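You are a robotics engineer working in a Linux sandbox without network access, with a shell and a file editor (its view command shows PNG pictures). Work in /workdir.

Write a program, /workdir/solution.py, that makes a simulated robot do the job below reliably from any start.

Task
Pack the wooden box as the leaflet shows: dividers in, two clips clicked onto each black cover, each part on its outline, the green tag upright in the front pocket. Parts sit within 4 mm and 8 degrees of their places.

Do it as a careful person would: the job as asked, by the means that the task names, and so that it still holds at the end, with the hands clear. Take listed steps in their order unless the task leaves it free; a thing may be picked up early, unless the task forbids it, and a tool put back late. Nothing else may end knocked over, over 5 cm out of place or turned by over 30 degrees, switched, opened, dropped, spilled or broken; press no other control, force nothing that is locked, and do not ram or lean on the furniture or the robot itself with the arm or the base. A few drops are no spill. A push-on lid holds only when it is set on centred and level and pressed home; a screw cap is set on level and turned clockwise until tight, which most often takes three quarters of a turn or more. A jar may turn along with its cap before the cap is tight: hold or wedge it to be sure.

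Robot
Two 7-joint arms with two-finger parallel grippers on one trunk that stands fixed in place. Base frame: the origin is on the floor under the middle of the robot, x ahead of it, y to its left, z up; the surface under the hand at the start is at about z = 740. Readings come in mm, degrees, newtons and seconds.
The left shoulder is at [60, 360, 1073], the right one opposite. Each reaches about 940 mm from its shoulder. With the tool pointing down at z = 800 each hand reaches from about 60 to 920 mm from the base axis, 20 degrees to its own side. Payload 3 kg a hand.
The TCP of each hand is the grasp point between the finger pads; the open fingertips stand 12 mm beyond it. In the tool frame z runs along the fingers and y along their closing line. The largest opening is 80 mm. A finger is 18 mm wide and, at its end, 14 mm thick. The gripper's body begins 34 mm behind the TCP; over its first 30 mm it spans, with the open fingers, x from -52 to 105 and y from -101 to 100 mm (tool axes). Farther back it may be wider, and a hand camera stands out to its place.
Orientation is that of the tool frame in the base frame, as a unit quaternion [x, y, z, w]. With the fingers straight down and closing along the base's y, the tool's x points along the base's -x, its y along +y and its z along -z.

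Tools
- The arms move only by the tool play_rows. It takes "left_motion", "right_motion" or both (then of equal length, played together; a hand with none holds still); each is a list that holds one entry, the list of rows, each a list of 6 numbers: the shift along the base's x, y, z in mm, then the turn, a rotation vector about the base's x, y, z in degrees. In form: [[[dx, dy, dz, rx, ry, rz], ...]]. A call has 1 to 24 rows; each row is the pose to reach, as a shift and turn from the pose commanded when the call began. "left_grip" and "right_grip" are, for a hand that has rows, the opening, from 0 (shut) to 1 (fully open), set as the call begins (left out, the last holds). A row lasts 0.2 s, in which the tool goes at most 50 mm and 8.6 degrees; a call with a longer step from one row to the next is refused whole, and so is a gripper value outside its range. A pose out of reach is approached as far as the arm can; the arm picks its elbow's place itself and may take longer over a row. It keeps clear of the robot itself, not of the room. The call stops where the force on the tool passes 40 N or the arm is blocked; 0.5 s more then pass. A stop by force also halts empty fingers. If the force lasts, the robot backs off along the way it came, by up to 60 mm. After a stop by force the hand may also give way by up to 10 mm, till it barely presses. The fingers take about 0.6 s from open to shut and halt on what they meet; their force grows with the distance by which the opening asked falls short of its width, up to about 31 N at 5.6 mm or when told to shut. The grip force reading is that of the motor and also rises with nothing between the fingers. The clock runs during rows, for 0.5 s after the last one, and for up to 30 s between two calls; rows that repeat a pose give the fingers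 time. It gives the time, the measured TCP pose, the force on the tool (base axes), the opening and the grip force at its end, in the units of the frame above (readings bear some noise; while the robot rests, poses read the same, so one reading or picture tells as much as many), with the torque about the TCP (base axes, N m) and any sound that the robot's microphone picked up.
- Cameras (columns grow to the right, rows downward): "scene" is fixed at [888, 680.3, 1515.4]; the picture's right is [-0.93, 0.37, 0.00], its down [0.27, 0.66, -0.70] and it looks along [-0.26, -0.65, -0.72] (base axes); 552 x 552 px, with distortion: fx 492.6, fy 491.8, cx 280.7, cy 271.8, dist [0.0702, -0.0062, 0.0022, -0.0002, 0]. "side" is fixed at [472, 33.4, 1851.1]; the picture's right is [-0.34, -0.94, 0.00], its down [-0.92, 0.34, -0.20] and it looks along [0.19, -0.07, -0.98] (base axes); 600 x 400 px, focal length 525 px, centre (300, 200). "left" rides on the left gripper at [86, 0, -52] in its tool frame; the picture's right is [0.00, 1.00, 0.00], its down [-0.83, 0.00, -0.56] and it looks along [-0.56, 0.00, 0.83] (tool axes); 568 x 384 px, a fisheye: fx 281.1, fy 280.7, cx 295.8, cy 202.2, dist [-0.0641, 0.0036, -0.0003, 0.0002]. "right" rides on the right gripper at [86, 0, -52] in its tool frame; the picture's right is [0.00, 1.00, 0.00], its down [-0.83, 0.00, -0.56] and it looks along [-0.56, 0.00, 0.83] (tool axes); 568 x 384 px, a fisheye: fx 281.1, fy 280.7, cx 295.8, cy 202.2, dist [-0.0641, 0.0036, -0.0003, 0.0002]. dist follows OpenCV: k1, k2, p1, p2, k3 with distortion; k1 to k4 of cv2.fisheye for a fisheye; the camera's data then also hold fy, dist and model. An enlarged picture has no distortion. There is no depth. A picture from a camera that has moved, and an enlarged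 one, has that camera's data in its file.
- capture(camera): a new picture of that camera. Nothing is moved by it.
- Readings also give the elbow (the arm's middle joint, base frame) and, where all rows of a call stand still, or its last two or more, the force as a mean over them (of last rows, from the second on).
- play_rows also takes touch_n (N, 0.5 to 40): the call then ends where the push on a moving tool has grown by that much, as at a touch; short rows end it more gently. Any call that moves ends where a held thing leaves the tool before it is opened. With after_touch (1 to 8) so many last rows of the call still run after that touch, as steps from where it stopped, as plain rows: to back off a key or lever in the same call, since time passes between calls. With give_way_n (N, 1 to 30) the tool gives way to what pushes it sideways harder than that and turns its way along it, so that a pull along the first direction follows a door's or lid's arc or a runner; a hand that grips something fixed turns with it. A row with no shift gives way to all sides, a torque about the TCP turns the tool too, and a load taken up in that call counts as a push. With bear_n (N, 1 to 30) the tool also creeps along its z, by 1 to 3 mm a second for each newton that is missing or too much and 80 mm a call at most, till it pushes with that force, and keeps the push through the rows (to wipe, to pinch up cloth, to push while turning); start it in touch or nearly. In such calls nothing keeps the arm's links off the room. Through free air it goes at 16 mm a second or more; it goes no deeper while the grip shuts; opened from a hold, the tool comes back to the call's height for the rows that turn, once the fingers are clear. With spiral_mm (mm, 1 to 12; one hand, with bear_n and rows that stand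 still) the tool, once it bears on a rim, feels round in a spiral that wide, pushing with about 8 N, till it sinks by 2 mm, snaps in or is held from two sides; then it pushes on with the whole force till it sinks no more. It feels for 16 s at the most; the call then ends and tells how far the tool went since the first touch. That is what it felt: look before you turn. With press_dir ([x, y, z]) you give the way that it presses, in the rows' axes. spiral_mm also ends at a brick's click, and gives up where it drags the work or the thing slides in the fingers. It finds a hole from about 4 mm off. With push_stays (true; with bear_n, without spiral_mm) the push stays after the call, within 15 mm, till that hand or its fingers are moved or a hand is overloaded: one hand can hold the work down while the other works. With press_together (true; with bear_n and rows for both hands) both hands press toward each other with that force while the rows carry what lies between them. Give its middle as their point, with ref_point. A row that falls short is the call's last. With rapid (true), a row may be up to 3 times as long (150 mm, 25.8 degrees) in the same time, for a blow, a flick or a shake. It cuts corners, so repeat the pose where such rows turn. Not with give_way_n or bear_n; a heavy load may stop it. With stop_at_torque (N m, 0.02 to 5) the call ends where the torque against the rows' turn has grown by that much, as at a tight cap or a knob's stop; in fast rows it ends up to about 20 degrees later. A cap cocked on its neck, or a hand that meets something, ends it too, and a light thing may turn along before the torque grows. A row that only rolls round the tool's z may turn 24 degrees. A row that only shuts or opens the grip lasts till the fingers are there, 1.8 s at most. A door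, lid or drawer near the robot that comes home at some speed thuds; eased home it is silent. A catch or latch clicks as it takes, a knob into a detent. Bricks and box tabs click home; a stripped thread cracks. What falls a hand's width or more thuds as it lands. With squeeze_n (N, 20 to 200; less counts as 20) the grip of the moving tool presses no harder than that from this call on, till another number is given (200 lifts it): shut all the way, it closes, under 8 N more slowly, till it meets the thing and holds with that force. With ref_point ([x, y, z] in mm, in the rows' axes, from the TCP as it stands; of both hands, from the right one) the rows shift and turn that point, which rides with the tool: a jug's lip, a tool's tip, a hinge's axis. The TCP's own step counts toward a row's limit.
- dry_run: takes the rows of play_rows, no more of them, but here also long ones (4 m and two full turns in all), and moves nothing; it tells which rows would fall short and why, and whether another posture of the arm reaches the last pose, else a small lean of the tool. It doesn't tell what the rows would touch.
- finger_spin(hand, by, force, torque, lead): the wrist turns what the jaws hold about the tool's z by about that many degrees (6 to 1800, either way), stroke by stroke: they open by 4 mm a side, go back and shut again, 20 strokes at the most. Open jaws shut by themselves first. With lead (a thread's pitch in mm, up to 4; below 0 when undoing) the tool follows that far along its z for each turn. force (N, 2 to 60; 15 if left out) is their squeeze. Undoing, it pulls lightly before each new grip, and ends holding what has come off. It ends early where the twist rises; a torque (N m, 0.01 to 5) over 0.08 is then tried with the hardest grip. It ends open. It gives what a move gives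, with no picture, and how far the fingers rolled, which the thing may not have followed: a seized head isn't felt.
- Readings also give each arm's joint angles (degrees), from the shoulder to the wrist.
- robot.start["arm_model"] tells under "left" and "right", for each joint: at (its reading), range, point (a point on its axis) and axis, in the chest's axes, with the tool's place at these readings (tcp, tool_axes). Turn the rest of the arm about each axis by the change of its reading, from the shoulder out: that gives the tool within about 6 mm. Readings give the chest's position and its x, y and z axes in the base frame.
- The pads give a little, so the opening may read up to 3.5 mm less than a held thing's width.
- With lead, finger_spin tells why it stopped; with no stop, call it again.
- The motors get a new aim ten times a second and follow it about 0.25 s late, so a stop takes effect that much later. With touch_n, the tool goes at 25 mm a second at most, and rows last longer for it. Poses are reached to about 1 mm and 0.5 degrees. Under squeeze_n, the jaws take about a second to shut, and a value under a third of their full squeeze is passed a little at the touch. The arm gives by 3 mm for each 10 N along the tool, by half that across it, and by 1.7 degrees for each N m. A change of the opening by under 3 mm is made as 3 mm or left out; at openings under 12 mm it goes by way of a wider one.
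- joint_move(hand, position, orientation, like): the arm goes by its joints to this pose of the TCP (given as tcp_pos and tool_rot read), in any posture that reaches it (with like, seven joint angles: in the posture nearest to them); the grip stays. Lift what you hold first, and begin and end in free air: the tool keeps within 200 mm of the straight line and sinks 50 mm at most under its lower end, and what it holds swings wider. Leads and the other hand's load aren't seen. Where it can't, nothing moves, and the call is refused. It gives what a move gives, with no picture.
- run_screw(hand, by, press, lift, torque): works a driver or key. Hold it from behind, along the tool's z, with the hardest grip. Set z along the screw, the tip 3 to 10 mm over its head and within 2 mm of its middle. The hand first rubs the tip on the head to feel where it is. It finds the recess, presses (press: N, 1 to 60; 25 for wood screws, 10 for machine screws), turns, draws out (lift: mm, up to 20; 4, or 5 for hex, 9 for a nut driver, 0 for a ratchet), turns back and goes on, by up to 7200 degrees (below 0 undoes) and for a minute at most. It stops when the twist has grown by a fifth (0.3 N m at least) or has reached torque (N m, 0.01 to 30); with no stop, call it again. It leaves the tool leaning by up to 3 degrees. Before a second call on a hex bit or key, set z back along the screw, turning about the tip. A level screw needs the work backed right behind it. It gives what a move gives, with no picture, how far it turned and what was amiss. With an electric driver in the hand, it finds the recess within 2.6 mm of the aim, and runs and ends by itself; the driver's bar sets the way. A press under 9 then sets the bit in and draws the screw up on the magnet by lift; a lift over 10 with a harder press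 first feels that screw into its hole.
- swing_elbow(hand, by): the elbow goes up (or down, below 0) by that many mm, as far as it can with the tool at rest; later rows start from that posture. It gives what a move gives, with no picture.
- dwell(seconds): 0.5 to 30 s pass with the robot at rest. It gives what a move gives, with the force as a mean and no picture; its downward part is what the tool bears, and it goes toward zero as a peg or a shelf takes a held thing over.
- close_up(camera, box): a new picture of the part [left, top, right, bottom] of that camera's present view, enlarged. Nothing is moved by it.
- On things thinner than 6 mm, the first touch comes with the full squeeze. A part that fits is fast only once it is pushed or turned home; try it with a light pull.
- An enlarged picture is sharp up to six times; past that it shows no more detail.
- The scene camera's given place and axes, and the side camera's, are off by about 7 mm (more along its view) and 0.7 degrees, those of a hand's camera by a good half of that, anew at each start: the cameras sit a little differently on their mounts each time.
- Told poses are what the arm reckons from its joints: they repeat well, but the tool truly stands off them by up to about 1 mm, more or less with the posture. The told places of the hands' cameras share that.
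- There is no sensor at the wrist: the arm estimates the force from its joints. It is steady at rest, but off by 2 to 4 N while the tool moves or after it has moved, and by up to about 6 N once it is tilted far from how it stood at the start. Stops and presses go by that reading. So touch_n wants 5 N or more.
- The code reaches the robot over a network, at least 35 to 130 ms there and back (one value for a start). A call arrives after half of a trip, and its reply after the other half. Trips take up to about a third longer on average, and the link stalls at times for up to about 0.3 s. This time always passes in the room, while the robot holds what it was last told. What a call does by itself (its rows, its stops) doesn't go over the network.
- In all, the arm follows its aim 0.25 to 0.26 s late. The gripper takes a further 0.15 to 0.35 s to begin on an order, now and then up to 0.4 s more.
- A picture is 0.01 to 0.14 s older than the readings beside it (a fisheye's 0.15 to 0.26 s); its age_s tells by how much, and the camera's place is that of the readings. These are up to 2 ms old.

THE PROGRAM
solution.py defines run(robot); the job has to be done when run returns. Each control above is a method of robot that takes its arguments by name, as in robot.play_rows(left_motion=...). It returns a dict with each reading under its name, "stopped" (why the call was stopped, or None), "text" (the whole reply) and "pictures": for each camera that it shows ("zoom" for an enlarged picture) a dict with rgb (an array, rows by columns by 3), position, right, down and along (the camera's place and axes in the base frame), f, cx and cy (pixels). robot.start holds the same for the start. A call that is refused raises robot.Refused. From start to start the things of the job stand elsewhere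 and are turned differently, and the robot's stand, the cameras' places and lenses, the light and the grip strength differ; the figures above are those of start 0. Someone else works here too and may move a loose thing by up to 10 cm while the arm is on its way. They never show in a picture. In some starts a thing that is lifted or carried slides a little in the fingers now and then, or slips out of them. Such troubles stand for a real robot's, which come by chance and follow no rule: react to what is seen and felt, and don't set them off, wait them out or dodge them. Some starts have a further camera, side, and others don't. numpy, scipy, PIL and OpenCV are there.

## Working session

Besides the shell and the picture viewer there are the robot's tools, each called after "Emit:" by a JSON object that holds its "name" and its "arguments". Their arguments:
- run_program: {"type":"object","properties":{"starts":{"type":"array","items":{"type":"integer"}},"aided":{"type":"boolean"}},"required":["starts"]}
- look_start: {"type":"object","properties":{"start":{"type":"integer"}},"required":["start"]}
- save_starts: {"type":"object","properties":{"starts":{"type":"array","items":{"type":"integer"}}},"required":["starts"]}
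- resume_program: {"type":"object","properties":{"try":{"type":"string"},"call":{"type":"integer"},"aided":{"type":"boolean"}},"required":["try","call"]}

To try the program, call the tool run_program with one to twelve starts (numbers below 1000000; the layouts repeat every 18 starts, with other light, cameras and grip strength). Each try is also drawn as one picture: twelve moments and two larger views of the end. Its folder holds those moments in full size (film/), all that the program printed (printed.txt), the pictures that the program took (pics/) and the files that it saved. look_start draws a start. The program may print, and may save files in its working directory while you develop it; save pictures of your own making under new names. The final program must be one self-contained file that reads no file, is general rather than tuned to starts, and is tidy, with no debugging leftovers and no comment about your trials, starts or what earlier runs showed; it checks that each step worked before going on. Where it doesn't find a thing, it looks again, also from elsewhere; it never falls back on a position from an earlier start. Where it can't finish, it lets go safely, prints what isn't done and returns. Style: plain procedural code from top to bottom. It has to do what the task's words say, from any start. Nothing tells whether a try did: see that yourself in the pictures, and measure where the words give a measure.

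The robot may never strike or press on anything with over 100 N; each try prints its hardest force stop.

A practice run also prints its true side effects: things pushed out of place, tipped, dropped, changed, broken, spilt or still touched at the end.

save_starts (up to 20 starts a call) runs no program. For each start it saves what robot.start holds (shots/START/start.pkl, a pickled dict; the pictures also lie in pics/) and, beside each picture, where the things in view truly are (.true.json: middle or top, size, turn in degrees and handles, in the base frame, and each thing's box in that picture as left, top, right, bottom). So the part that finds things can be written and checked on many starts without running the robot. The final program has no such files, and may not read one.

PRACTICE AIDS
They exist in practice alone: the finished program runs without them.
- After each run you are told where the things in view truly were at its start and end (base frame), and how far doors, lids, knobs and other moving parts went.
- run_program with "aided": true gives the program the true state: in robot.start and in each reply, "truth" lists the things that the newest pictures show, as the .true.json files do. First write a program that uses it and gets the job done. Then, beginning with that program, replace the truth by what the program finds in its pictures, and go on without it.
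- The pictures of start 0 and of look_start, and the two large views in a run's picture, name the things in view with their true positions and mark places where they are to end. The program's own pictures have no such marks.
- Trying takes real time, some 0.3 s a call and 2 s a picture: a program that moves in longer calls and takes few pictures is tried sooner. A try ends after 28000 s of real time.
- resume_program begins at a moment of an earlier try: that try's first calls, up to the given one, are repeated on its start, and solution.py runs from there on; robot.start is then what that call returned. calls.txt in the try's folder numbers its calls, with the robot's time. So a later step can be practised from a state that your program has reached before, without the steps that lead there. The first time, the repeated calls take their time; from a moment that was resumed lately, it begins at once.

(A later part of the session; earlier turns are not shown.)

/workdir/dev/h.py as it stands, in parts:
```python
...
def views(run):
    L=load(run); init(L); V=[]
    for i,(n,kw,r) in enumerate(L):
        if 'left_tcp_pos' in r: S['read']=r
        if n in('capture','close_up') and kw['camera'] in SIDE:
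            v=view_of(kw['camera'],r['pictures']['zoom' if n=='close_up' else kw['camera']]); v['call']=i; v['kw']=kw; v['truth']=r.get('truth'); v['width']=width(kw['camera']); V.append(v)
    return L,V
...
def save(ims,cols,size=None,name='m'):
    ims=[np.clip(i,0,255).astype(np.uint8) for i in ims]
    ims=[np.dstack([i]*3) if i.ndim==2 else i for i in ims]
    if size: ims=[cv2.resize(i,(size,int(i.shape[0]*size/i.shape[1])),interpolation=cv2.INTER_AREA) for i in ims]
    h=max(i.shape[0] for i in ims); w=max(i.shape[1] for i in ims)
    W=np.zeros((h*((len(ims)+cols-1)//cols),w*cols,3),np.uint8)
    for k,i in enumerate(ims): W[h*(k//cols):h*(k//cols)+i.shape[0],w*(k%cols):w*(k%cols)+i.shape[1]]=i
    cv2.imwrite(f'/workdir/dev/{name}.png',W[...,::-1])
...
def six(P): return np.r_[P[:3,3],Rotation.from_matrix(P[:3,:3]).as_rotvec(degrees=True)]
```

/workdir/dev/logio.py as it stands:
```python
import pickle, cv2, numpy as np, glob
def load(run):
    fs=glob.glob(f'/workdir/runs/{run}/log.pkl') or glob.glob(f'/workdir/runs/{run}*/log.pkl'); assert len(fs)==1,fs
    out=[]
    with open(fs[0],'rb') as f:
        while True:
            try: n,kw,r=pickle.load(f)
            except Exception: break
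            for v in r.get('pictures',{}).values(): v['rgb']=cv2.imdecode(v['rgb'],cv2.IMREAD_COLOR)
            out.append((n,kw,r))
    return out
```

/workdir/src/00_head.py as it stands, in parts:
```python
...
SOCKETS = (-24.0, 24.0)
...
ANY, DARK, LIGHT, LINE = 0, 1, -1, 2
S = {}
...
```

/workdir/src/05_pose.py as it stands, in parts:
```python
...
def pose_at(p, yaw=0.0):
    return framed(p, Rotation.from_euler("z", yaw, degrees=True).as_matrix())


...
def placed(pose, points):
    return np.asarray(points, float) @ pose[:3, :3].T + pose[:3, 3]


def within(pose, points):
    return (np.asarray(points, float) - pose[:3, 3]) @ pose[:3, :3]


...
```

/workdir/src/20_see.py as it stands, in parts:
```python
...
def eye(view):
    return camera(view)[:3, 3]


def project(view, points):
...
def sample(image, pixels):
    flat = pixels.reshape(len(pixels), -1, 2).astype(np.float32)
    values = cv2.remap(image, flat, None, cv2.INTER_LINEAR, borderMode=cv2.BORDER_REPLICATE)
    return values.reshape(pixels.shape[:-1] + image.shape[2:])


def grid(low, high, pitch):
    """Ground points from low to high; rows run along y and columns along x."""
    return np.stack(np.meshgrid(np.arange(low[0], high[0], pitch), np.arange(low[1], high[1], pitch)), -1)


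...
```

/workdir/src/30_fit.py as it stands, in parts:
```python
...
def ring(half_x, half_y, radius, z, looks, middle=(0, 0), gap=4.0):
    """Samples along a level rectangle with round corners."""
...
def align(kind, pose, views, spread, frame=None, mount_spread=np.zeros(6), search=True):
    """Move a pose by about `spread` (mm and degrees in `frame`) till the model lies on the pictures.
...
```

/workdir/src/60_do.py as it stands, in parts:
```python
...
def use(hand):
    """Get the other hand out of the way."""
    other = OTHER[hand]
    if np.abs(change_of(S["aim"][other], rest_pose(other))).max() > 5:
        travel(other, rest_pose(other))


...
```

```bash
cd /workdir; cat src/60_do.py
```

```text
# ------------------------------------------------------------------ getting about

def load_points(hand):
    """Points of the hand and of what it holds, in the tool's frame."""
    points = [BODY, finger_points(width(hand))]
    if S["held"][hand]:
        kind, held = S["held"][hand]
        corners = corners_of(kind)
        points.append(placed(held, lattice(corners.min(0), corners.max(0) * [1, 1, 0])))
    return np.vstack(points)


def clear_height(hand, poses, margin=12.0):
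    """By how much the poses have to be raised for the hand and its load to pass over everything."""
    points = np.vstack([placed(pose, load_points(hand)) for pose in poses])
    need = margin - room_gap(points)
    for pose, half, top in obstacles(but=S["carried"]):
        over = covers(pose, half + margin, points)
        need = max(need, top + margin - points[over, 2].min(initial=np.inf))
    return max(0.0, need)


def travel(hand, pose):
    """Go to a pose: up as far as needed, across and down."""
    start = S["aim"][hand]
    level = max(start[2, 3], pose[2, 3])
    ends = [raised(end, level - end[2, 3]) for end in (start, pose)]
    lift = clear_height(hand, between(hand, *ends, 12) + ends)
    ends = [in_reach(hand, raised(end, lift)) for end in ends]
    poses = []
    for a, b, step in zip([start] + ends, ends + [pose], (20, 35, 20)):
        if np.abs(change_of(a, b)).max() > 0.01:
            poses += between(hand, a, b, step)
    arrived = play(hand, poses + [pose])
    joints = S["read"][hand + "_joint angles"]
    if max(abs(joints[2]), abs(joints[4])) > 35 or joints[5] < 5:
        note("posture", hand, joints, pose[:3, 3])
    return arrived


def rest_pose(hand):
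    return tool_at([470, SIDE[hand] * 440, TABLE + 300], 0, -10)


def use(hand):
    """Get the other hand out of the way."""
    other = OTHER[hand]
    if np.abs(change_of(S["aim"][other], rest_pose(other))).max() > 5:
        travel(other, rest_pose(other))


def look_from(hand, pose, at=None, span=None):
    travel(hand, in_reach(hand, pose))
    return look(hand, at, span)


# ------------------------------------------------------------------ surveying the table

def sweep(shift):
    """Pictures of the whole table from both hands."""
    views = []
    for hand in SIDE:
        use(hand)
        set_grip(hand, 80)
        spots = [(560, y, 300, -20) for y in (460, 290, 120)] + [(740, y, 260, 0) for y in (120, 290, 460)]
        views += [look_from(hand, tool_at([x + shift, SIDE[hand] * (y - shift), TABLE + z], 0, pitch)) for x, y, z, pitch in spots]
    return views


def box_views(hand, turns):
    """Enlarged pictures of the box from above, with the hand turned by each of `turns`."""
    middle, views = S["box"][:3, 3], []
    for by, height in turns:
        travel(hand, in_reach(hand, tool_at(middle + [0, 0, height], bearing(hand, middle) + by, -8)))
        views.append(view_of(hand, S["robot"].close_up(camera=hand, box=[126, 10, 466, 350])["pictures"]["zoom"]))
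    return views


def learn_box(views):
    """Find the box, seat both hand cameras by its outlines and read which way round it stands."""
    S["box"] = rough_box(views, (300, -650), (1000, 650))
    for hand in ("right", "left"):
        use(hand)
        close = box_views(hand, [(0, 200), (-SIDE[hand] * 90, 170), (-SIDE[hand] * 45, 140), (SIDE[hand] * 45, 170)])
        if not calibrate(close + best_views([view for view in views if view["hand"] == hand], S["box"][:3, 3], 2)):
            S["box"] = None
            return False
        note("calibrated", hand, change_of(S["told mount"][hand], S["mount"][hand]), S["box"][:3, 3], yaw_of(S["box"]))
    S["box"] = max((S["box"], S["box"] @ pose_at([0, 0, 0], 180)), key=lambda box: label_match(box, close))
    return True


def text_side_out(pose, views):
    """The tag's pose, turned so that its lettered face is toward its -y."""
    view = max(best_views(views, placed(pose, [0, 0, 50]), 4), key=lambda view: abs(within(pose, eye(view))[1]))
    if within(pose, eye(view))[1] > 0:
        pose = pose @ pose_at([0, 0, 0], 180)
    green = colours_at([view], pose, lattice((-22, -2, 36), (22, -2, 56), 2))[2]
    return pose if np.mean(green < 0.6 * np.percentile(green, 90)) > 0.12 else pose @ pose_at([0, 0, 0], 180)


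def list_things(views):
    """List the things that are not packed yet, as the views show them; True if none is missing."""
    S["things"] = [thing for thing in S["things"] if thing["seat"] is not None]
    box = (S["box"], np.array(BOX_OUTER) + 3)
    for kind, count in COUNT.items():
        missing = count - sum(thing["kind"] == kind for thing in S["things"])
        if not missing:
            continue
        taken = [(thing["pose"], SIZE[thing["kind"]][:2] / 2 + (14 if thing["kind"] in PLATES else 3)) for thing in S["things"]]
        foot = TABLE + (RACK_FOOT if kind in PLATES else 0)
        for pose in find(kind, views, (300, -760), (1000, 680), foot, taken + [box]):
            if missing and not any(covers(other, half + SIZE[kind].min() / 2, pose[:3, 3]) for other, half in taken):
                S["things"].append(dict(kind=kind, pose=text_side_out(pose, views) if kind == "tag" else pose, seat=None))
                taken.append((pose, SIZE[kind][:2] / 2 + 3))
                missing -= 1
    note("things", [(t["kind"], *np.rint([*t["pose"][:2, 3], yaw_of(t["pose"])]).astype(int).tolist()) for t in S["things"] if t["seat"] is None])
    return len(S["things"]) == sum(COUNT.values())


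def survey():
    """Look over the table, from other places too if need be, till the box and all things are found."""
    for shift in (0, 45, -35):
        views = sweep(shift)
        S["grey"] = {hand: table_grey([view for view in views if view["hand"] == hand]) for hand in SIDE}
        if S["box"] is None and not learn_box(views):
            continue
        S["room"] = map_room(views)
        if list_things(views):
            break
    if S["box"] is None:
        raise Stuck("the box was not found")
    if not S["holders"]:
        plates = [thing for thing in S["things"] if thing["kind"] in PLATES]
        S["rack"] = [thing["pose"] for thing in plates if thing["kind"] != "tag"]
        S["holders"] = [(thing["pose"], np.array((36, 16) if thing["kind"] == "tag" else (86, 24)), TABLE + 24) for thing in plates]


# ------------------------------------------------------------------ measuring from close by

def spread_for(kind, mm):
    return [mm, mm, 0, 0, 0, 0 if kind == "clip" else 50 * mm / SIZE[kind].max()]


def zoom_on(hand, kind, pose):
    return look(hand, placed(pose, [0, 0, SIZE[kind][2] / 2]), 1.5 * SIZE[kind].max() + 25)


def measure(hand, kind, pose, mm=3.0):
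    """The pose of a thing that stands about at `pose`, from where the hand is; None if it isn't there."""
    view = zoom_on(hand, kind, pose)
    found, quality, shown = align(kind, pose, [view], spread_for(kind, mm))
    good = quality > 0.5 and shown > 0.3 and right_colour(kind, found, [view])
    note("measure", kind, change_of(pose, found)[[0, 1, 5]], quality, shown, good, pic=(view, kind, found))
    return found if good else None


def move_box(box):
    for thing in S["things"]:
        if thing["seat"] is not None:
            thing["pose"] = box @ np.linalg.inv(S["box"]) @ thing["pose"]
    S["box"] = box


def track_box(hand, mm=2.0):
    """Correct the box's pose by a picture from where the hand is; False if it isn't there."""
    view = look(hand)
    if S["held"][hand]:
        view = past(view, *S["held"][hand])
    box, quality, shown = align("box", S["box"], [view], [mm, mm, 0, 0, 0, mm / 4])
    note("box", change_of(S["box"], box)[[0, 1, 5]], quality, shown, pic=(view, "box", box))
    if quality > 0.55 and shown > 0.1:
        move_box(box)
    return quality > 0.55 and shown > 0.1


def in_hand(hand, roll=0):
    """Measure how the thing lies in the hand; False if it isn't seen there."""
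    kind, held = S["held"][hand]
    tool = tool_pose(hand)
    middle = placed(tool @ held, [0, 0, SIZE[kind][2] / 2])
    view = look(hand) if kind in ("long", "short") else look(hand, middle, 1.5 * SIZE[kind].max() + 25)
    expected = view["tool"] @ held
    still = align(kind, expected, [view], [1.2, 0.7, 0.7, 0.7 + abs(roll) / 2, 1, 0.7], view["tool"])
    slid = align(kind, expected, [view], [5, 0.7, 5, 0.7 + abs(roll) / 2, 7, 0.7], view["tool"])
    pose, quality, shown = slid if slid[1] > still[1] + 0.08 else still
    found = np.linalg.inv(view["tool"]) @ pose
    note("in hand", kind, change_of(held, found), still[1], slid[1], shown, pic=(view, kind, pose))
    if quality > 0.4:
        S["held"][hand] = (kind, found)
    return quality > 0.4


# ------------------------------------------------------------------ taking and putting

def holding(hand, way):
    return way["span"] - 4 < width(hand) < way["span"] + 3


def take(job):
    """Look at the thing, grip it and lift it; False if it wasn't there or the grip failed."""
    hand, way, thing = job["hand"], job["way"], job["thing"]
    kind, pose, on = thing["kind"], job["start"], tool_on(way, job["pitch"], job["roll"])
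    use(hand)
    set_grip(hand, 80)
    for attempt in range(3):
        travel(hand, in_reach(hand, raised(pose @ on, 60)))
        found = measure(hand, kind, pose, 8.0 if kind in PLATES and not attempt else 3.0)
        if found is None:
            return False
        moved, pose, thing["pose"] = np.linalg.norm((found - pose)[:3, 3]), found, found
        if moved < 2.5:
            break
    set_grip(hand, way["before"])
    depth = SIZE[kind][2] - way["tips"][2]
    move(hand, raised(pose @ on, depth + 8), step=10, rest=1)
    short = lower(hand, pose @ on)
    if short < 2.5:
        set_grip(hand, way["hold"])
    note("take", kind, hand, short, width(hand), push(hand))
    if short >= 2.5 or not holding(hand, way):
        set_grip(hand, way["before"])
        move(hand, in_reach(hand, raised(S["aim"][hand], 60)), step=10)
        return False
    S["held"][hand], S["carried"], thing["seat"] = (kind, np.linalg.inv(tool_on(way, job["pitch"]))), thing, None
    return move(hand, raised(S["aim"][hand], 25 if kind in PLATES else 12), step=5) and holding(hand, way)


def let_go(hand, way):
    """Open the grip and draw the hand straight up."""
    S["carried"]["pose"] = tool_pose(hand) @ S["held"][hand][1]
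    set_grip(hand, way["after"])
    S["held"][hand] = S["carried"] = None
    move(hand, raised(S["aim"][hand], 22), step=5)
    move(hand, in_reach(hand, raised(S["aim"][hand], 45)), step=15, rest=1)


def tool_for(hand, pose):
    """The tool pose that brings the held thing to `pose`."""
    return pose @ np.linalg.inv(S["held"][hand][1])


def press_clip(hand, seated):
    """Push the held clip down into its socket, keeping it on the socket's axis, till it clicks."""
    S["heard"], idle = "", push(hand)
    for _ in range(22):
        miss = (seated - tool_pose(hand))[:3, 3]
        note(" press", miss, push(hand) - idle, S["heard"], quiet=True)
        load = push(hand) - idle
        if "snap" in S["heard"] or load > 30 or (load > 9 and miss[2] < -3.2) or miss[2] > 2:
            break
        move(hand, shifted(S["aim"][hand], [*(0.8 * miss[:2]), -0.9]))
    for _ in range(8):
        if push(hand) - idle > 3:
            miss = (seated - tool_pose(hand))[:3, 3]
            move(hand, shifted(S["aim"][hand], [*(0.8 * miss[:2]), 1.2]))
    note("pressed", miss, load, S["heard"])
    return "snap" in S["heard"]


def put_clip(job, cover, socket):
    """Click the held clip into a socket of a cover."""
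    hand, yaw = job["hand"], yaw_of(job["end"])
    for attempt in range(4):
        tool = tool_for(hand, pose_at(placed(cover["pose"], [0, 0, RIM + 25]), yaw))
        travel(hand, in_reach(hand, shifted(tool, -30 * tool[:3, 0] * [1, 1, 0])))
        if not holding(hand, job["way"]) or not in_hand(hand):
            return False
        view = past(zoom_on(hand, "cover", cover["pose"]), *S["held"][hand])
        found, quality, shown = align("cover", cover["pose"], [view], spread_for("cover", 2))
        note("cover", change_of(cover["pose"], found)[[0, 1, 5]], quality, shown, pic=(view, "cover", found))
        if quality < 0.6 or shown < 0.3:
            return False
        cover["pose"] = found
        seated = tool_for(hand, pose_at(placed(found, [0, socket, SOCKET_DEPTH]), yaw))
        if not (move(hand, raised(seated, RIM), rest=1) and lower(hand, raised(seated, 6.5), 3.0) < 2):
            return False
        settle(hand, raised(seated, 6.0))
        if press_clip(hand, seated):
            let_go(hand, job["way"])
            return True
        move(hand, raised(seated, RIM), step=6)
    return False


def put(job):
    """Set the held thing down at the end of its way and let go of it."""
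    hand, way, kind = job["hand"], job["way"], job["thing"]["kind"]
    in_box = np.linalg.inv(S["box"]) @ job["end"]
    above = TABLE + FLOOR + RIM + 15 - job["end"][2, 3] if job["direct"] else 30
    travel(hand, in_reach(hand, raised(tool_for(hand, job["end"]), above)))
    if not holding(hand, way) or not in_hand(hand, job["roll"]):
        return False
    end = job["end"]
    if job["direct"]:
        if not track_box(hand):
            return False
        end = S["box"] @ in_box
    tool = tool_for(hand, end)
    move(hand, raised(tool, above - 8), step=10, rest=1)
    settle(hand, raised(tool, above - 10))
    short = lower(hand, raised(tool, 3))
    if short < 1.5:
        short = lower(hand, raised(tool, 0.3 if kind in PLATES else -0.3), 1.0)
    note("put", kind, hand, short, push(hand))
    if short > 2.5:
        move(hand, raised(tool, above), step=6)
        return False
    let_go(hand, way)
    job["thing"]["pose"] = end
    return True


def check(hand, thing, seat):
    """Look whether a thing sits at its seat in the box."""
    kind, goal = thing["kind"], S["box"] @ seat
    tool = S["aim"][hand]
    yaw = angles(hand, tool)[0]
    set_grip(hand, 80)
    ahead = pose_at([0, 0, 0], yaw)[:3, 0]
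    travel(hand, in_reach(hand, tool_at(goal[:3, 3] * [1, 1, 0] + [0, 0, TABLE + 170] + 20 * ahead, yaw)))
    track_box(hand)
    found = measure(hand, kind, thing["pose"])
    if found is None:
        return False
    thing["pose"] = found
    off = np.linalg.inv(S["box"] @ seat) @ found
    note("CHECK", kind, off[:2, 3], wrap(yaw_of(off), 180))
    return np.linalg.norm(off[:2, 3]) < 2.5 and (kind == "clip" or abs(wrap(yaw_of(off), 180)) < 4)


def pack(kind, seat, cover=None, socket=0):
    """Bring one thing of a kind to its seat, a pose in the box's frame."""
    for _ in range(6):
        loose = [thing for thing in S["things"] if thing["kind"] == kind and thing["seat"] is None]
        job = plan(loose, S["box"] @ seat) if loose else None
        if job is None:
            raise Stuck("no way was found to bring a " + kind)
        hand, thing = job["hand"], job["thing"]
        note("== job", kind, hand, job["way"]["yaw"], job["pitch"], job["roll"], job["start"][:2, 3], job["end"][:2, 3], job["direct"], job["cost"])
        if not take(job):
            raise Stuck("take")
        if not (put_clip(job, cover, socket) if cover and job["direct"] else put(job)):
            raise Stuck("put")
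        if job["direct"]:
            thing["seat"] = seat
            if kind in COLUMN:
                S["bare"].remove(tuple(seat[:2, 3]))
            elif kind in ("long", "short"):
                S["walls"].append(seat)
            check(hand, thing, seat)
            return thing
    raise Stuck("tries")
```

```bash
cd /workdir; cat dev/mont.py; cat dev/h.py; cat dev/rec.py; python dev/mont.py 4 400 0 runs/013_start11/o0144_box.jpg runs/013_start11/o0145_measure.jpg runs/013_start11/o0170_measure.jpg runs/013_start11/o0182_inhand.jpg runs/013_start11/o0183_cover.jpg runs/013_start11/o0204_cover.jpg runs/013_start11/o0227_cover.jpg runs/013_start11/o0130_inhand.jpg; cat runs/013_start11/printed.txt
```

```text
import sys
from PIL import Image, ImageDraw
# usage: mont.py cols size rot files...
cols=int(sys.argv[1]); size=int(sys.argv[2]); rot=int(sys.argv[3]); fs=sys.argv[4:]
ims=[Image.open(f).convert('RGB').rotate(rot) for f in fs]
ims=[i.resize((size,int(i.height*size/i.width)),Image.LANCZOS) for i in ims]
h=max(i.height for i in ims)
W=Image.new('RGB',(size*cols,h*((len(ims)+cols-1)//cols)))
for k,i in enumerate(ims):
    ImageDraw.Draw(i).text((3,3),fs[k].split('/')[-1],fill=(255,255,0))
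    W.paste(i,(size*(k%cols),h*(k//cols)))
W.save('/workdir/dev/m.png')
import sys,glob,time
sys.path.insert(0,'/workdir/dev')
from logio import load
import numpy as np
np.set_printoptions(precision=2,suppress=True,linewidth=200)
for f in sorted(glob.glob('/workdir/src/*.py')): exec(compile(open(f).read(),f,'exec'))
def init(L):
    st=L[0][2]
    S.clear()
    S.update(read=st,aim={},heard='',box=None,walls=[],bare=[(x,y) for x in COLUMN.values() for y in ROWS],lens={h:st['pictures'][h] for h in SIDE},shoulder={h:np.array(st['arm_model'][h]['point'][0])+st['chest position'] for h in SIDE})
    S['told mount']={h:np.linalg.inv(tool_pose(h))@told_camera(st['pictures'][h]) for h in SIDE}
    S['mount']={h:m.copy() for h,m in S['told mount'].items()}
def views(run):
    L=load(run); init(L); V=[]
    for i,(n,kw,r) in enumerate(L):
        if 'left_tcp_pos' in r: S['read']=r
        if n in('capture','close_up') and kw['camera'] in SIDE:
            v=view_of(kw['camera'],r['pictures']['zoom' if n=='close_up' else kw['camera']]); v['call']=i; v['kw']=kw; v['truth']=r.get('truth'); v['width']=width(kw['camera']); V.append(v)
    return L,V
def truth(run):
    import json
    s=int(run.split('start')[1])%18; T={}
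    for f in glob.glob(f'/workdir/shots/{s}/pics/*.true.json'):
        for t in json.load(open(f))['things']: T[(t['name'],tuple(t['centre']))]=t
    return list(T.values())
def save(ims,cols,size=None,name='m'):
    ims=[np.clip(i,0,255).astype(np.uint8) for i in ims]
    ims=[np.dstack([i]*3) if i.ndim==2 else i for i in ims]
    if size: ims=[cv2.resize(i,(size,int(i.shape[0]*size/i.shape[1])),interpolation=cv2.INTER_AREA) for i in ims]
    h=max(i.shape[0] for i in ims); w=max(i.shape[1] for i in ims)
    W=np.zeros((h*((len(ims)+cols-1)//cols),w*cols,3),np.uint8)
    for k,i in enumerate(ims): W[h*(k//cols):h*(k//cols)+i.shape[0],w*(k%cols):w*(k%cols)+i.shape[1]]=i
    cv2.imwrite(f'/workdir/dev/{name}.png',W[...,::-1])
RUNS=['012_start%d'%s for s in(1,2,3,4,5,6,8,11,14,16)]

def draw(view,kind,pose,im=None,col=(255,0,0),k=1):
    if im is None: im=cv2.resize(view['rgb'],None,fx=k,fy=k,interpolation=cv2.INTER_CUBIC)
    e=edges_of(kind,within(pose,eye(view))); P=placed(pose,e[:,:3]); P=P[sees(view,P)]
    for u in project(view,P): cv2.circle(im,tuple(np.rint(((u+0.5)*k-0.5)*16).astype(int).tolist()),12,col,-1,cv2.LINE_AA,4)
    return im
def crop(view,im,p,span,k=1,size=300):
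    u=project(view,p)*k; r=view['f']*span/2/np.linalg.norm(eye(view)-p)*k
    M=np.array([[2*r/size,0,u[0]-r],[0,2*r/size,u[1]-r]])
    return cv2.warpAffine(im,M,(size,size),flags=cv2.INTER_LINEAR|cv2.WARP_INVERSE_MAP)
NAMES={'wooden set box':'box','long divider':'long','short divider':'short','green lot tag':'tag','black trim cover':'cover','grey pull cup':'cup','silver switch bezel':'bezel','white cover clip':'clip'}
def tpose(t):
    k=NAMES.get(t['name'])
    if k=='box': return pose_at([*t['centre'][:2],750],t['yaw'])@pose_at([0,4.5,0])
    return pose_at([*t['centre'][:2],t['foot_top_z'][0]],t['yaw'])
def six(P): return np.r_[P[:3,3],Rotation.from_matrix(P[:3,:3]).as_rotvec(degrees=True)]
import pickle as _pickle
class Rec:
    """dev only: logs every call"""
    def __init__(s,robot):
        s._r=robot; s.start=robot.start; s.Refused=robot.Refused; s._f=open('log.pkl','wb'); s.n=0
        s._put('start',{},robot.start)
    def _put(s,name,kw,r):
        r=dict(r); r['pictures']={k:{**v,'rgb':cv2.imencode('.png',v['rgb'],[cv2.IMWRITE_PNG_COMPRESSION,1])[1]} for k,v in r.get('pictures',{}).items()}
        _pickle.dump((name,kw,r),s._f); s._f.flush()
    def __getattr__(s,name):
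        def f(**kw):
            try: r=getattr(s._r,name)(**kw)
            except s.Refused as e:
                s._put(name,kw,{'refused':str(e)}); raise
            s.n+=1; s._put(name,kw,r); return r
        return f
Not done: put
```

View /workdir/dev/m.png

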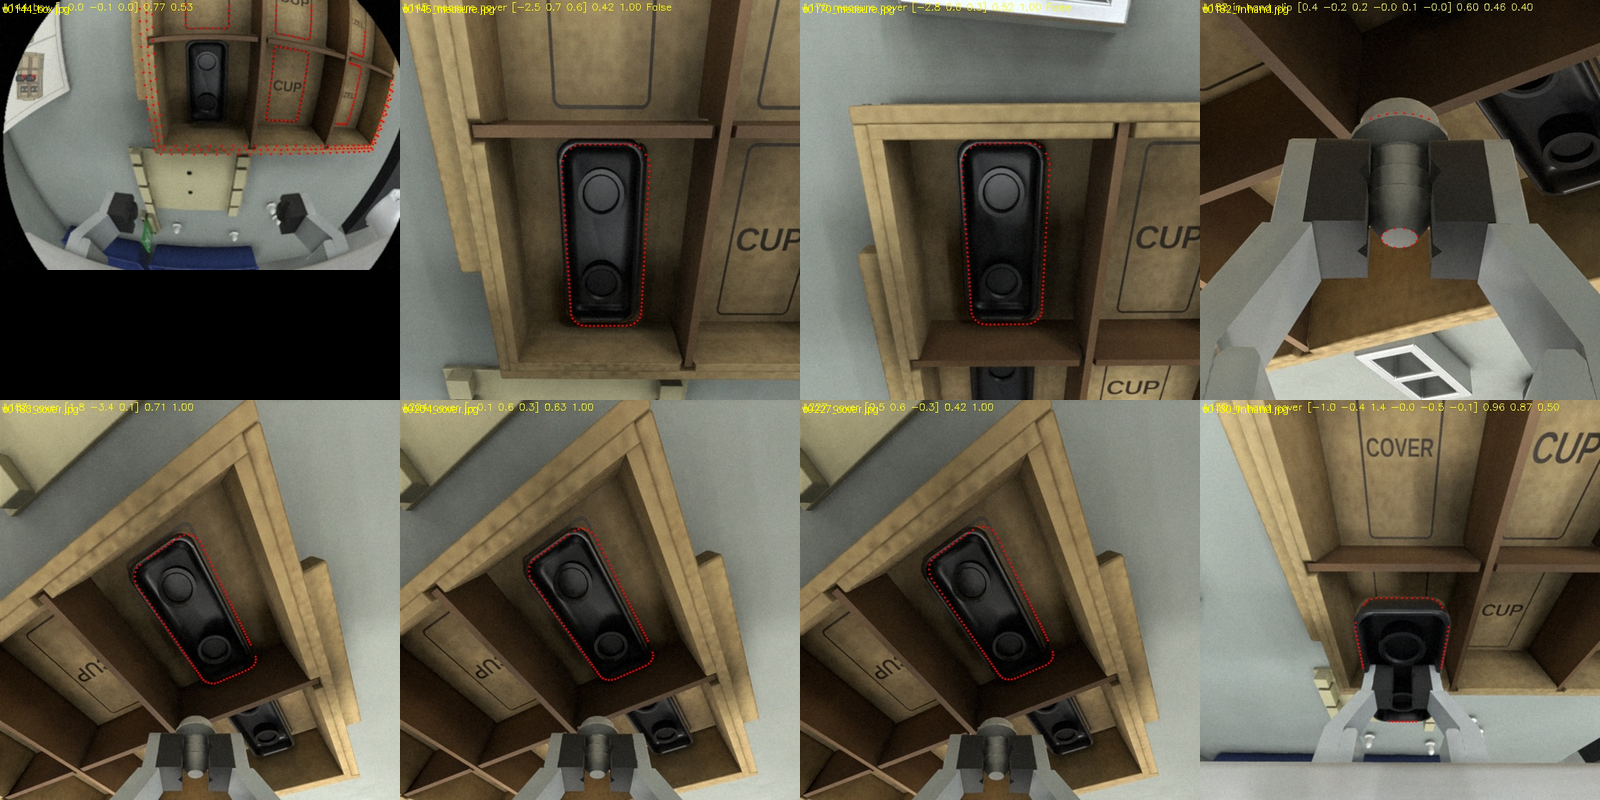

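```bash
cd /workdir; cat > dev/t3.py <<'E'
exec(open('/workdir/dev/h.py').read())
note=lambda *a,**k:None
L,V=views('013_start11')
ims=[]
for v in V:
    if v['call'] in (123,145,170,183,204,227):
        print(v['call'],v['rgb'].shape,v['f'],v['kw'])
        im=v['rgb'].astype(float); ims.append(255*(im/255)**0.55)
save(ims,3,640)
E
python dev/t3.py
```

```text
123 (568, 568, 3) 368.4 {'camera': 'right', 'box': [138, 44, 453, 359]}
145 (568, 568, 3) 529.2 {'camera': 'right', 'box': [184, 9, 404, 230]}
170 (568, 568, 3) 529.7 {'camera': 'right', 'box': [184, 11, 405, 232]}
183 (568, 568, 3) 306.4 {'camera': 'left', 'box': [137, 1, 461, 325]}
204 (568, 568, 3) 306.4 {'camera': 'left', 'box': [136, 1, 460, 324]}
227 (568, 568, 3) 307.9 {'camera': 'left', 'box': [137, 1, 460, 323]}
```

View /workdir/dev/m.png

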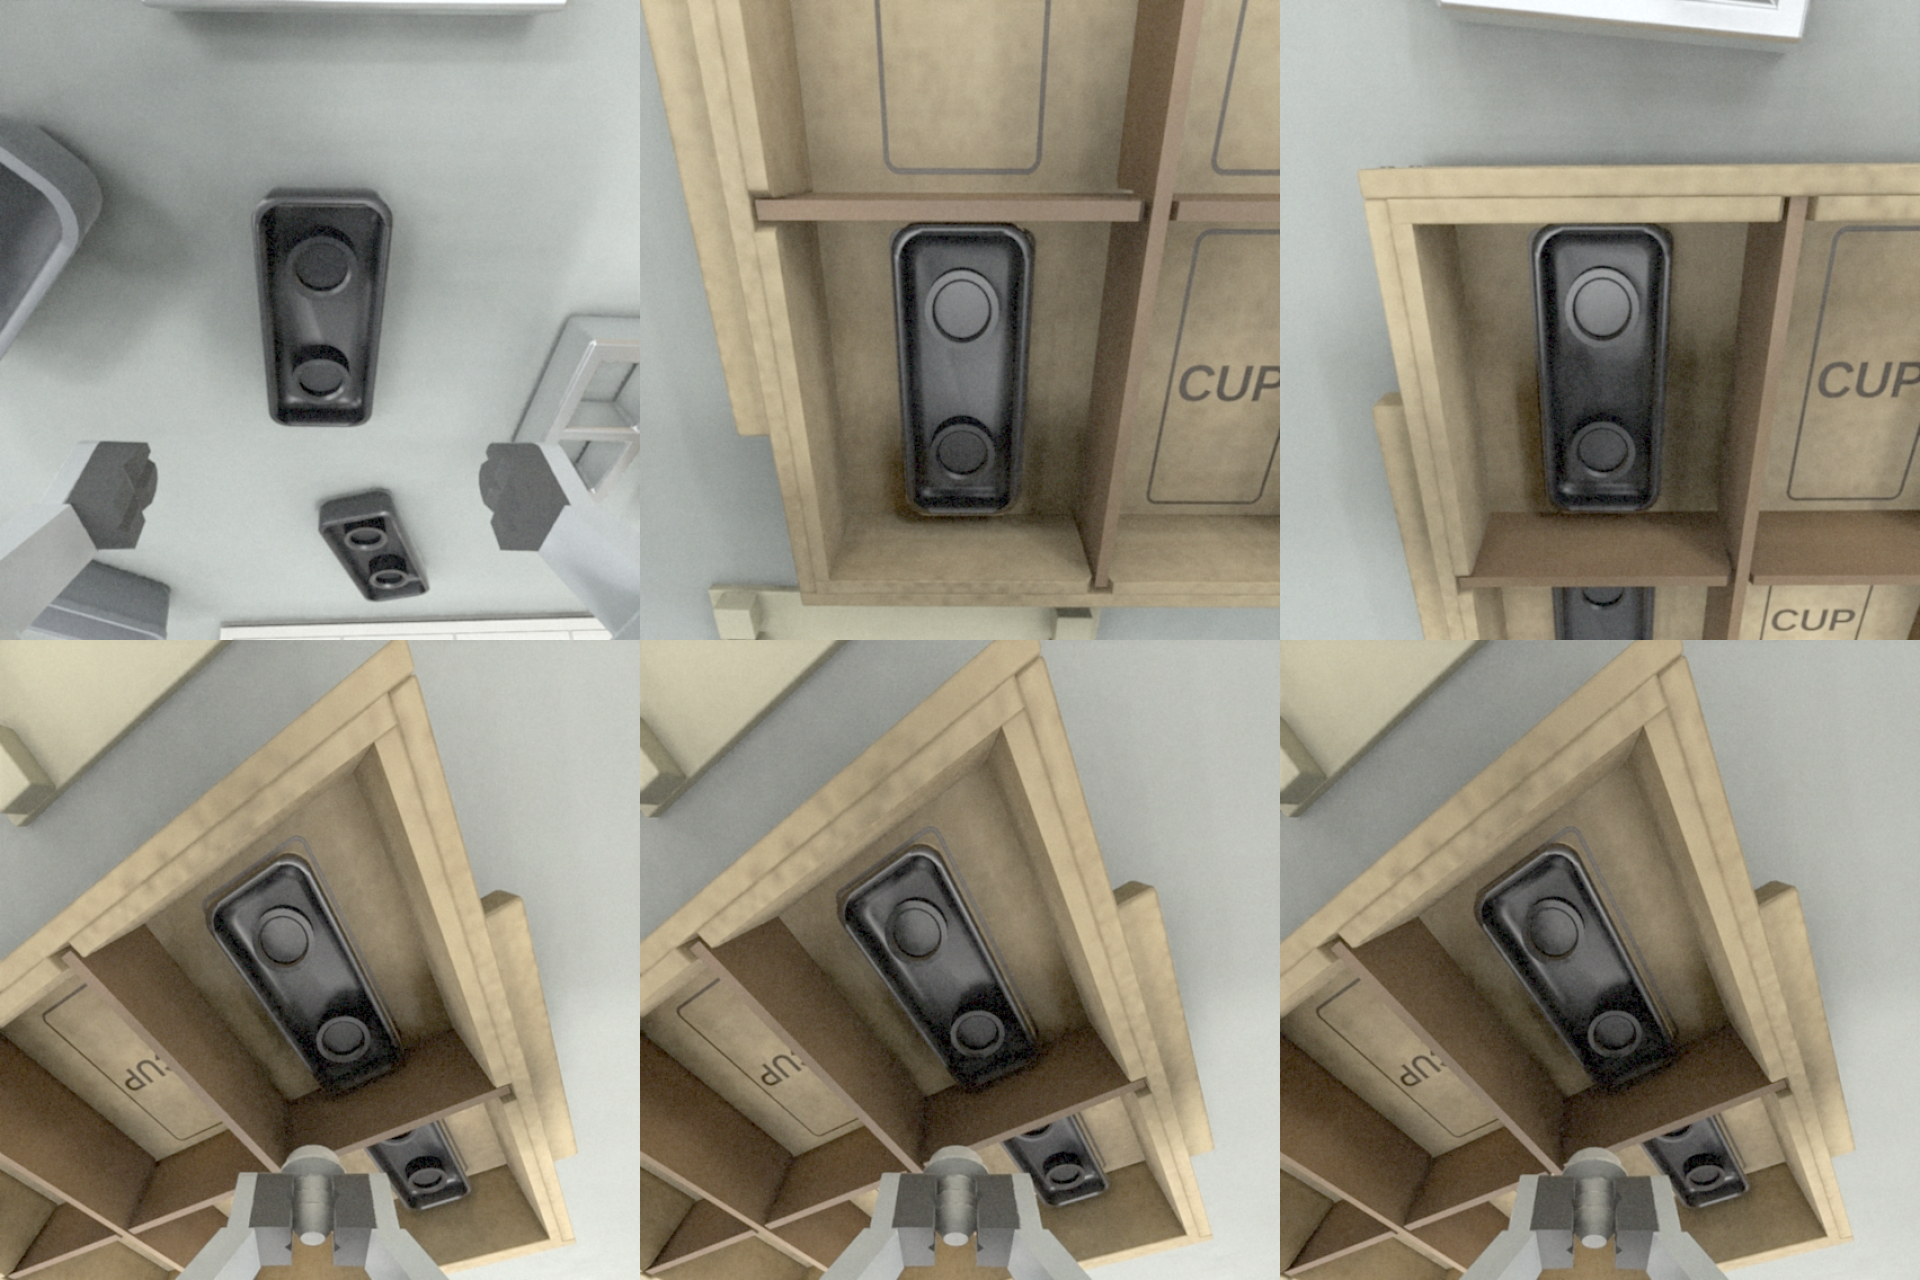

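```bash
cd /workdir; cat > dev/t3.py <<'E'
exec(open('/workdir/dev/h.py').read())
import pickle
note=lambda *a,**k:None
L,V=views('013_start11')
st=pickle.load(open('runs/013_start11/state.pkl','rb'))
S.update({k:st[k] for k in('mount','box','walls','grey','bare')})
old=edges_of
def edges_of(kind,seen_from):
    if kind=='sock':
        return np.vstack([ring(r,r,r,z,l,(0,y),1.5) for y in SOCKETS for r,z,l in((11.2,12,ANY),(8.8,11.5,LINE))])
    return old(kind,seen_from)
ims=[]
for v in V:
    if v['call'] in (145,170,183,204,227):
        p=S['box']@pose_at([-96,55 if v['call']==170 else -55,0])
        if v['call']==145: print(six(p))
        q,a,b=align('sock',p,[v],[2,2,0,0,0,1])
        print(v['call'],six(np.linalg.inv(p)@q),a,b,six(q))
        g=grid((-30,-58),(30,58),0.15)
        for z in (15,12):
            im=sample(v['colour'],project(v,placed(q,np.dstack([g,np.full(g.shape[:2],z)]))))
            im=np.ascontiguousarray((255*(im/255)**0.55).astype(np.uint8))
            pts=np.vstack([ring(21,47.75,9,0,0,gap=3)]) if z==15 else edges_of('sock',None)[::3]
            for u in (pts[:,:2]-[-30,-58])/0.15: cv2.circle(im,tuple(np.rint(u).astype(int).tolist()),1,(255,0,0),-1)
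            ims.append(im)
save(ims,5,380)
E
python dev/t3.py; grep -A3 -i "cover" runs/013_start11/calls.txt | head -5; python - <<'E'
import json,glob
print(json.load(open(glob.glob('/workdir/shots/11/pics/*scene.true.json')[0]))['things'][:4])
E
```

```text
[ 671.92   11.04  750.     -0.     -0.   -178.73]
145 [0.34 1.99 0.   0.   0.   0.11] 0.5714285714285714 1.0 [ 671.63    9.04  750.     -0.     -0.   -178.62]
170 [ 0.4   2.17  0.    0.    0.   -0.16] 0.5595238095238095 1.0 [ 674.   -101.11  750.     -0.     -0.   -178.9 ]
183 [0.4  1.23 0.   0.   0.   0.22] 0.48214285714285715 1.0 [ 671.55    9.8   750.     -0.     -0.   -178.51]
204 [0.66 0.87 0.   0.   0.   0.03] 0.47023809523809523 1.0 [ 671.28   10.16  750.     -0.     -0.   -178.71]
227 [ 1.56  0.31  0.    0.    0.   -0.05] 0.5119047619047619 1.0 [ 670.36   10.69  750.     -0.     -0.   -178.79]
[{'name': 'wooden set box', 'centre': [577.0, -40.0, 769.0], 'size': [330.0, 247.0, 58.0], 'yaw': -179.0, 'tilt': 0, 'foot_top_z': [740.0, 798.0], 'box': [247, 160, 438, 355]}, {'name': 'long divider', 'centre': [695.0, 130.0, 769.0], 'size': [290.0, 4.0, 46.0], 'yaw': 0.0, 'tilt': 0, 'foot_top_z': [746.0, 792.0], 'box': [317, 303, 427, 420]}, {'name': 'short divider', 'centre': [695.0, 220.0, 769.0], 'size': [224.0, 4.0, 46.0], 'yaw': 0.0, 'tilt': 0, 'foot_top_z': [746.0, 792.0], 'box': [365, 349, 453, 444]}, {'name': 'short divider', 'centre': [695.0, 175.0, 769.0], 'size': [224.0, 4.0, 46.0], 'yaw': 0.0, 'tilt': 0, 'foot_top_z': [746.0, 792.0], 'box': [347, 331, 434, 424]}]
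```

View /workdir/dev/m.png

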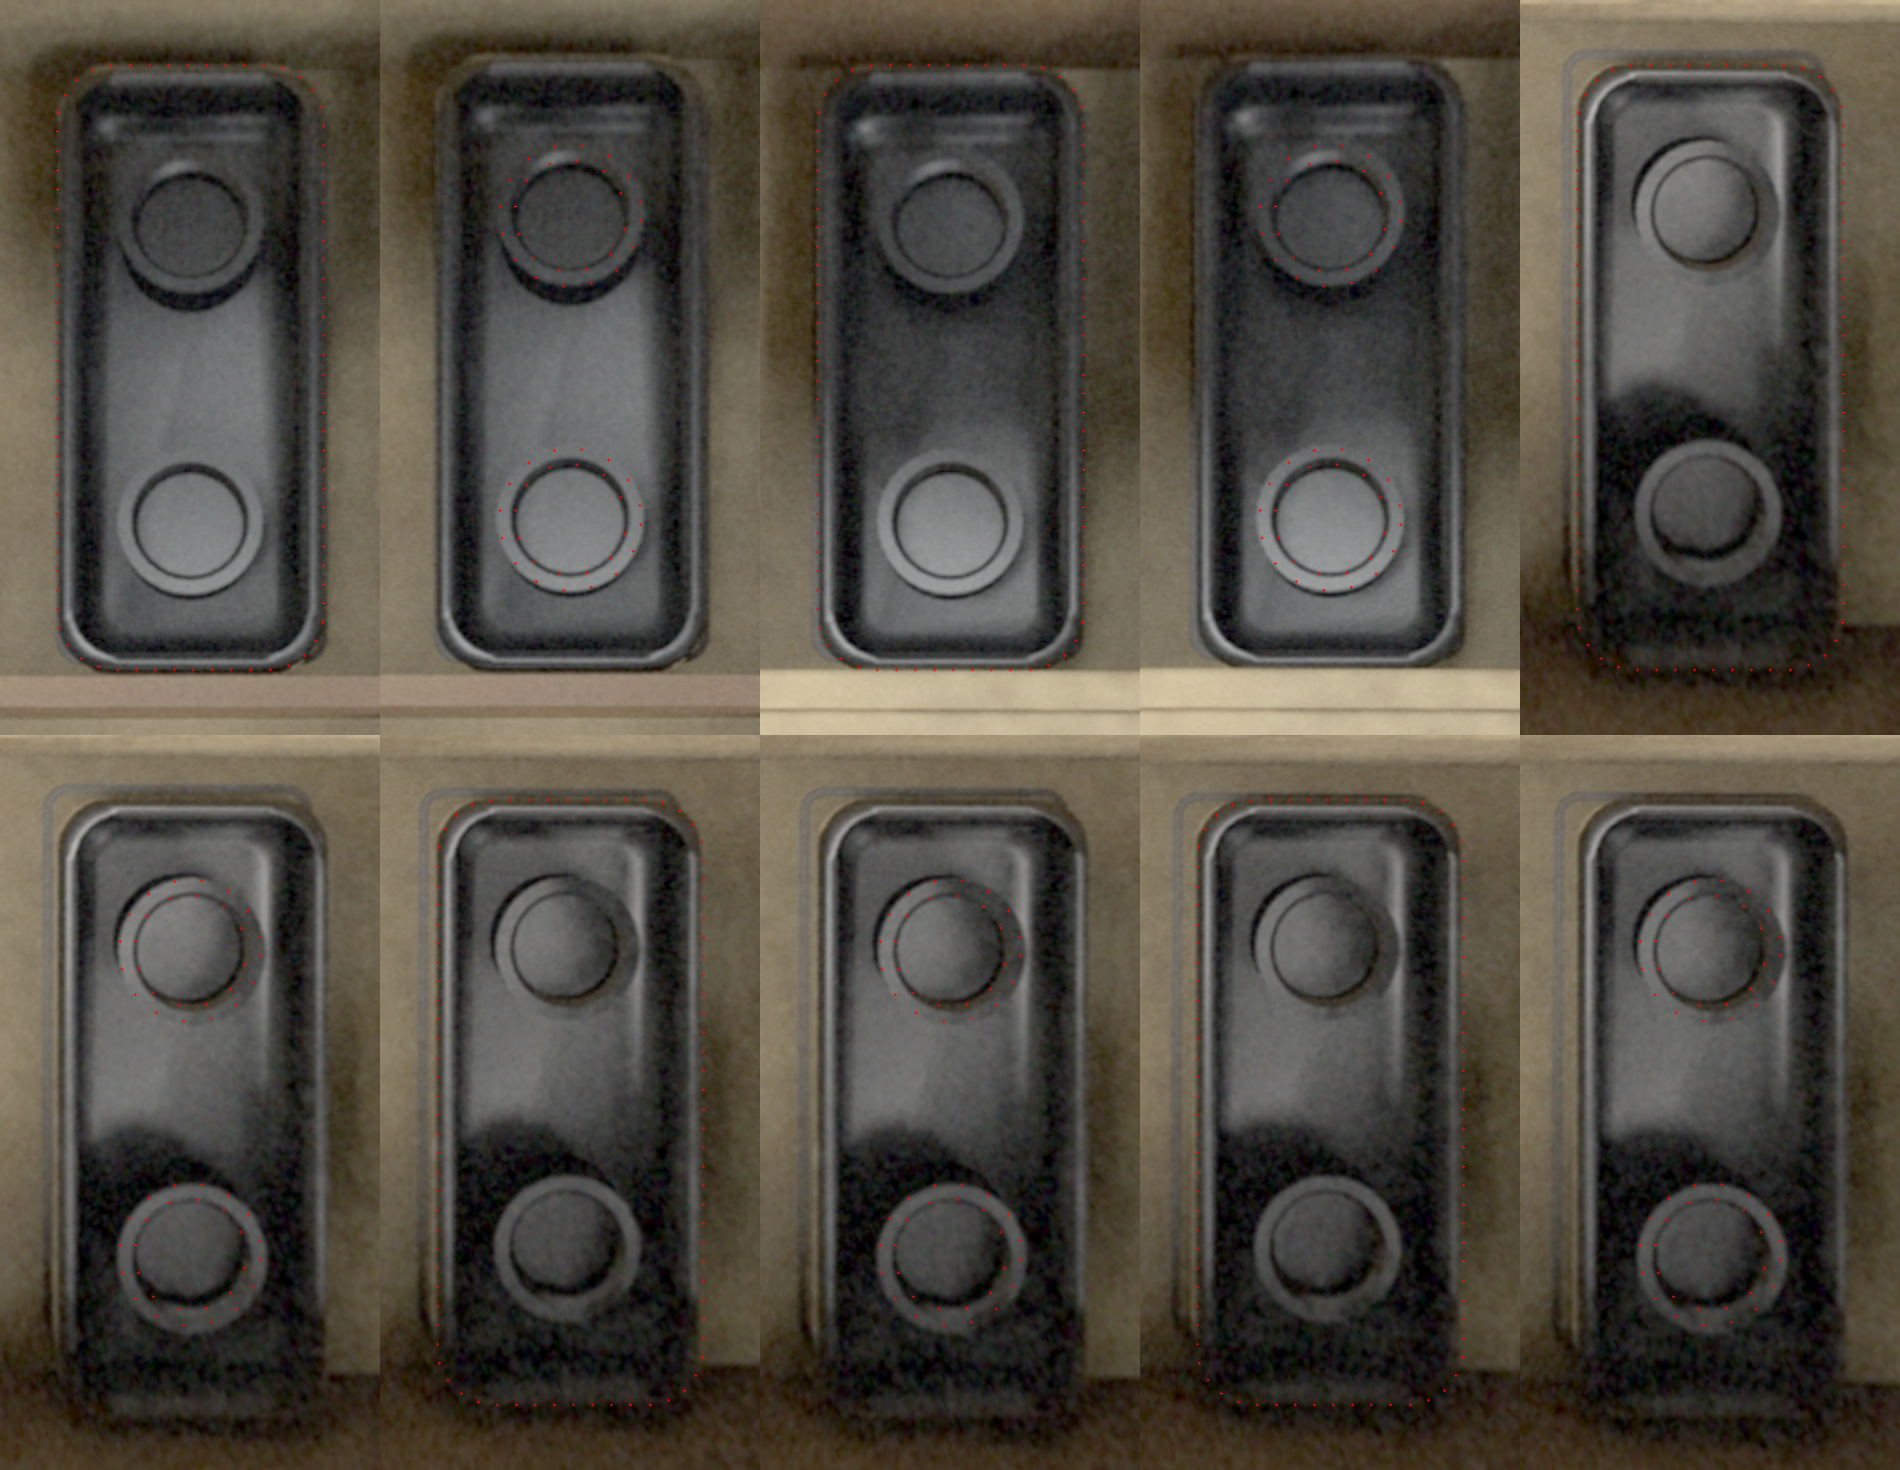

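```bash
cd /workdir; cat > dev/t3.py <<'E'
exec(open('/workdir/dev/h.py').read())
import pickle
note=lambda *a,**k:None
L,V=views('013_start11')
st=pickle.load(open('runs/013_start11/state.pkl','rb'))
S.update({k:st[k] for k in('mount','box','walls','grey','bare')})
old=edges_of
G=dict(ro=11.5,ri=9.1,z=12,y=24)
def edges_of(kind,seen_from):
    if kind=='sock':
        return np.vstack([ring(r,r,r,z,l,(0,y),1.5) for y in (-G['y'],G['y']) for r,z,l in((G['ro'],G['z'],ANY),(G['ri'],G['z'],DARK))])
    return old(kind,seen_from)
P={}
for v in V:
    if v['call'] in (145,170,183,204,227): P[v['call']]=(v,S['box']@pose_at([-96,55 if v['call']==170 else -55,0]))
    if v['call']==123: P[123]=(v,pose_at([618,-327.4,740],88.7))
    if v['call']==148: P[148]=(v,pose_at([777.9,-297.9,740],109.5))
def run_():
    return [align('sock',p,[v],[2,2,0,0,0,1]) for v,p in P.values()]
for k,vals in dict(ro=(11.2,11.5,11.8,12),ri=(8.6,8.9,9.2,9.5),z=(10,11,12,13,14),y=(23.5,24,24.5)).items():
    o=G[k]
    for val in vals:
        G[k]=val; R=run_(); print(k,val,np.array([r[1] for r in R]),np.mean([r[1] for r in R]).round(3))
    G[k]=o
R=run_()
import matplotlib; matplotlib.use('Agg'); import matplotlib.pyplot as plt
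f,ax=plt.subplots(3,1,figsize=(14,13))
for (c,(v,p)),(q,_,_) in zip(P.items(),R):
    print(c,six(q),within(q,eye(v)))
    xs=np.arange(-26,26,0.1); pts=np.array([[(x,y,15) for x in xs] for y in np.arange(-35,35,1.)])
    ax[0].plot(xs,np.log(sample(v['colour'],project(v,placed(q,pts))).mean((0,2))+5),label=str(c))
    xs=np.r_[np.arange(-53,-40,0.1),np.arange(40,53,0.1)]; pts=np.array([[(y,x,15) for x in xs] for y in np.arange(-10,10,1.)])
    ax[1].plot(xs-np.sign(xs)*40,np.log(sample(v['colour'],project(v,placed(q,pts))).mean((0,2))+5))
    for y in SOCKETS:
        rs=np.arange(5,15,0.1); pts=np.array([[(r*np.cos(a),y+r*np.sin(a),12) for r in rs] for a in np.arange(0,6.28,0.1)])
        ax[2].plot(rs,np.log(sample(v['colour'],project(v,placed(q,pts))).mean((0,2))+5))
ax[0].legend(); ax[0].set_xticks(range(-26,27,1)); ax[1].set_xticks(range(-13,14)); ax[2].set_xticks(np.arange(5,15,.5))
for a in ax:a.grid()
plt.tight_layout(); plt.savefig('dev/m.png')
E
python dev/t3.py
```

```text
ro 11.2 [0.45 0.53 0.4  0.51 0.6  0.61 0.59] 0.525
ro 11.5 [0.37 0.58 0.55 0.62 0.59 0.68 0.62] 0.573
ro 11.8 [0.45 0.56 0.56 0.62 0.69 0.71 0.68] 0.61
ro 12 [0.37 0.44 0.4  0.42 0.57 0.65 0.58] 0.49
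ri 8.6 [0.56 0.43 0.6  0.51 0.49 0.57 0.51] 0.524
ri 8.9 [0.45 0.47 0.51 0.52 0.58 0.67 0.62] 0.545
ri 9.2 [0.37 0.68 0.56 0.77 0.68 0.74 0.67] 0.64
ri 9.5 [0.36 0.73 0.58 0.79 0.74 0.77 0.71] 0.67
z 10 [0.42 0.47 0.44 0.52 0.49 0.53 0.47] 0.478
z 11 [0.43 0.53 0.48 0.58 0.58 0.59 0.59] 0.538
z 12 [0.37 0.58 0.55 0.62 0.59 0.68 0.62] 0.573
z 13 [0.52 0.64 0.58 0.69 0.74 0.76 0.71] 0.662
z 14 [0.26 0.61 0.58 0.68 0.75 0.7  0.68] 0.609
y 23.5 [0.39 0.47 0.46 0.52 0.52 0.53 0.52] 0.487
y 24 [0.37 0.58 0.55 0.62 0.59 0.68 0.62] 0.573
y 24.5 [0.5  0.45 0.51 0.47 0.62 0.59 0.6 ] 0.534Traceback (most recent call last):
  File "/workdir/dev/t3.py", line 26, in <module>
    import matplotlib; matplotlib.use('Agg'); import matplotlib.pyplot as plt
    ^^^^^^^^^^^^^^^^^
ModuleNotFoundError: No module named 'matplotlib'
```

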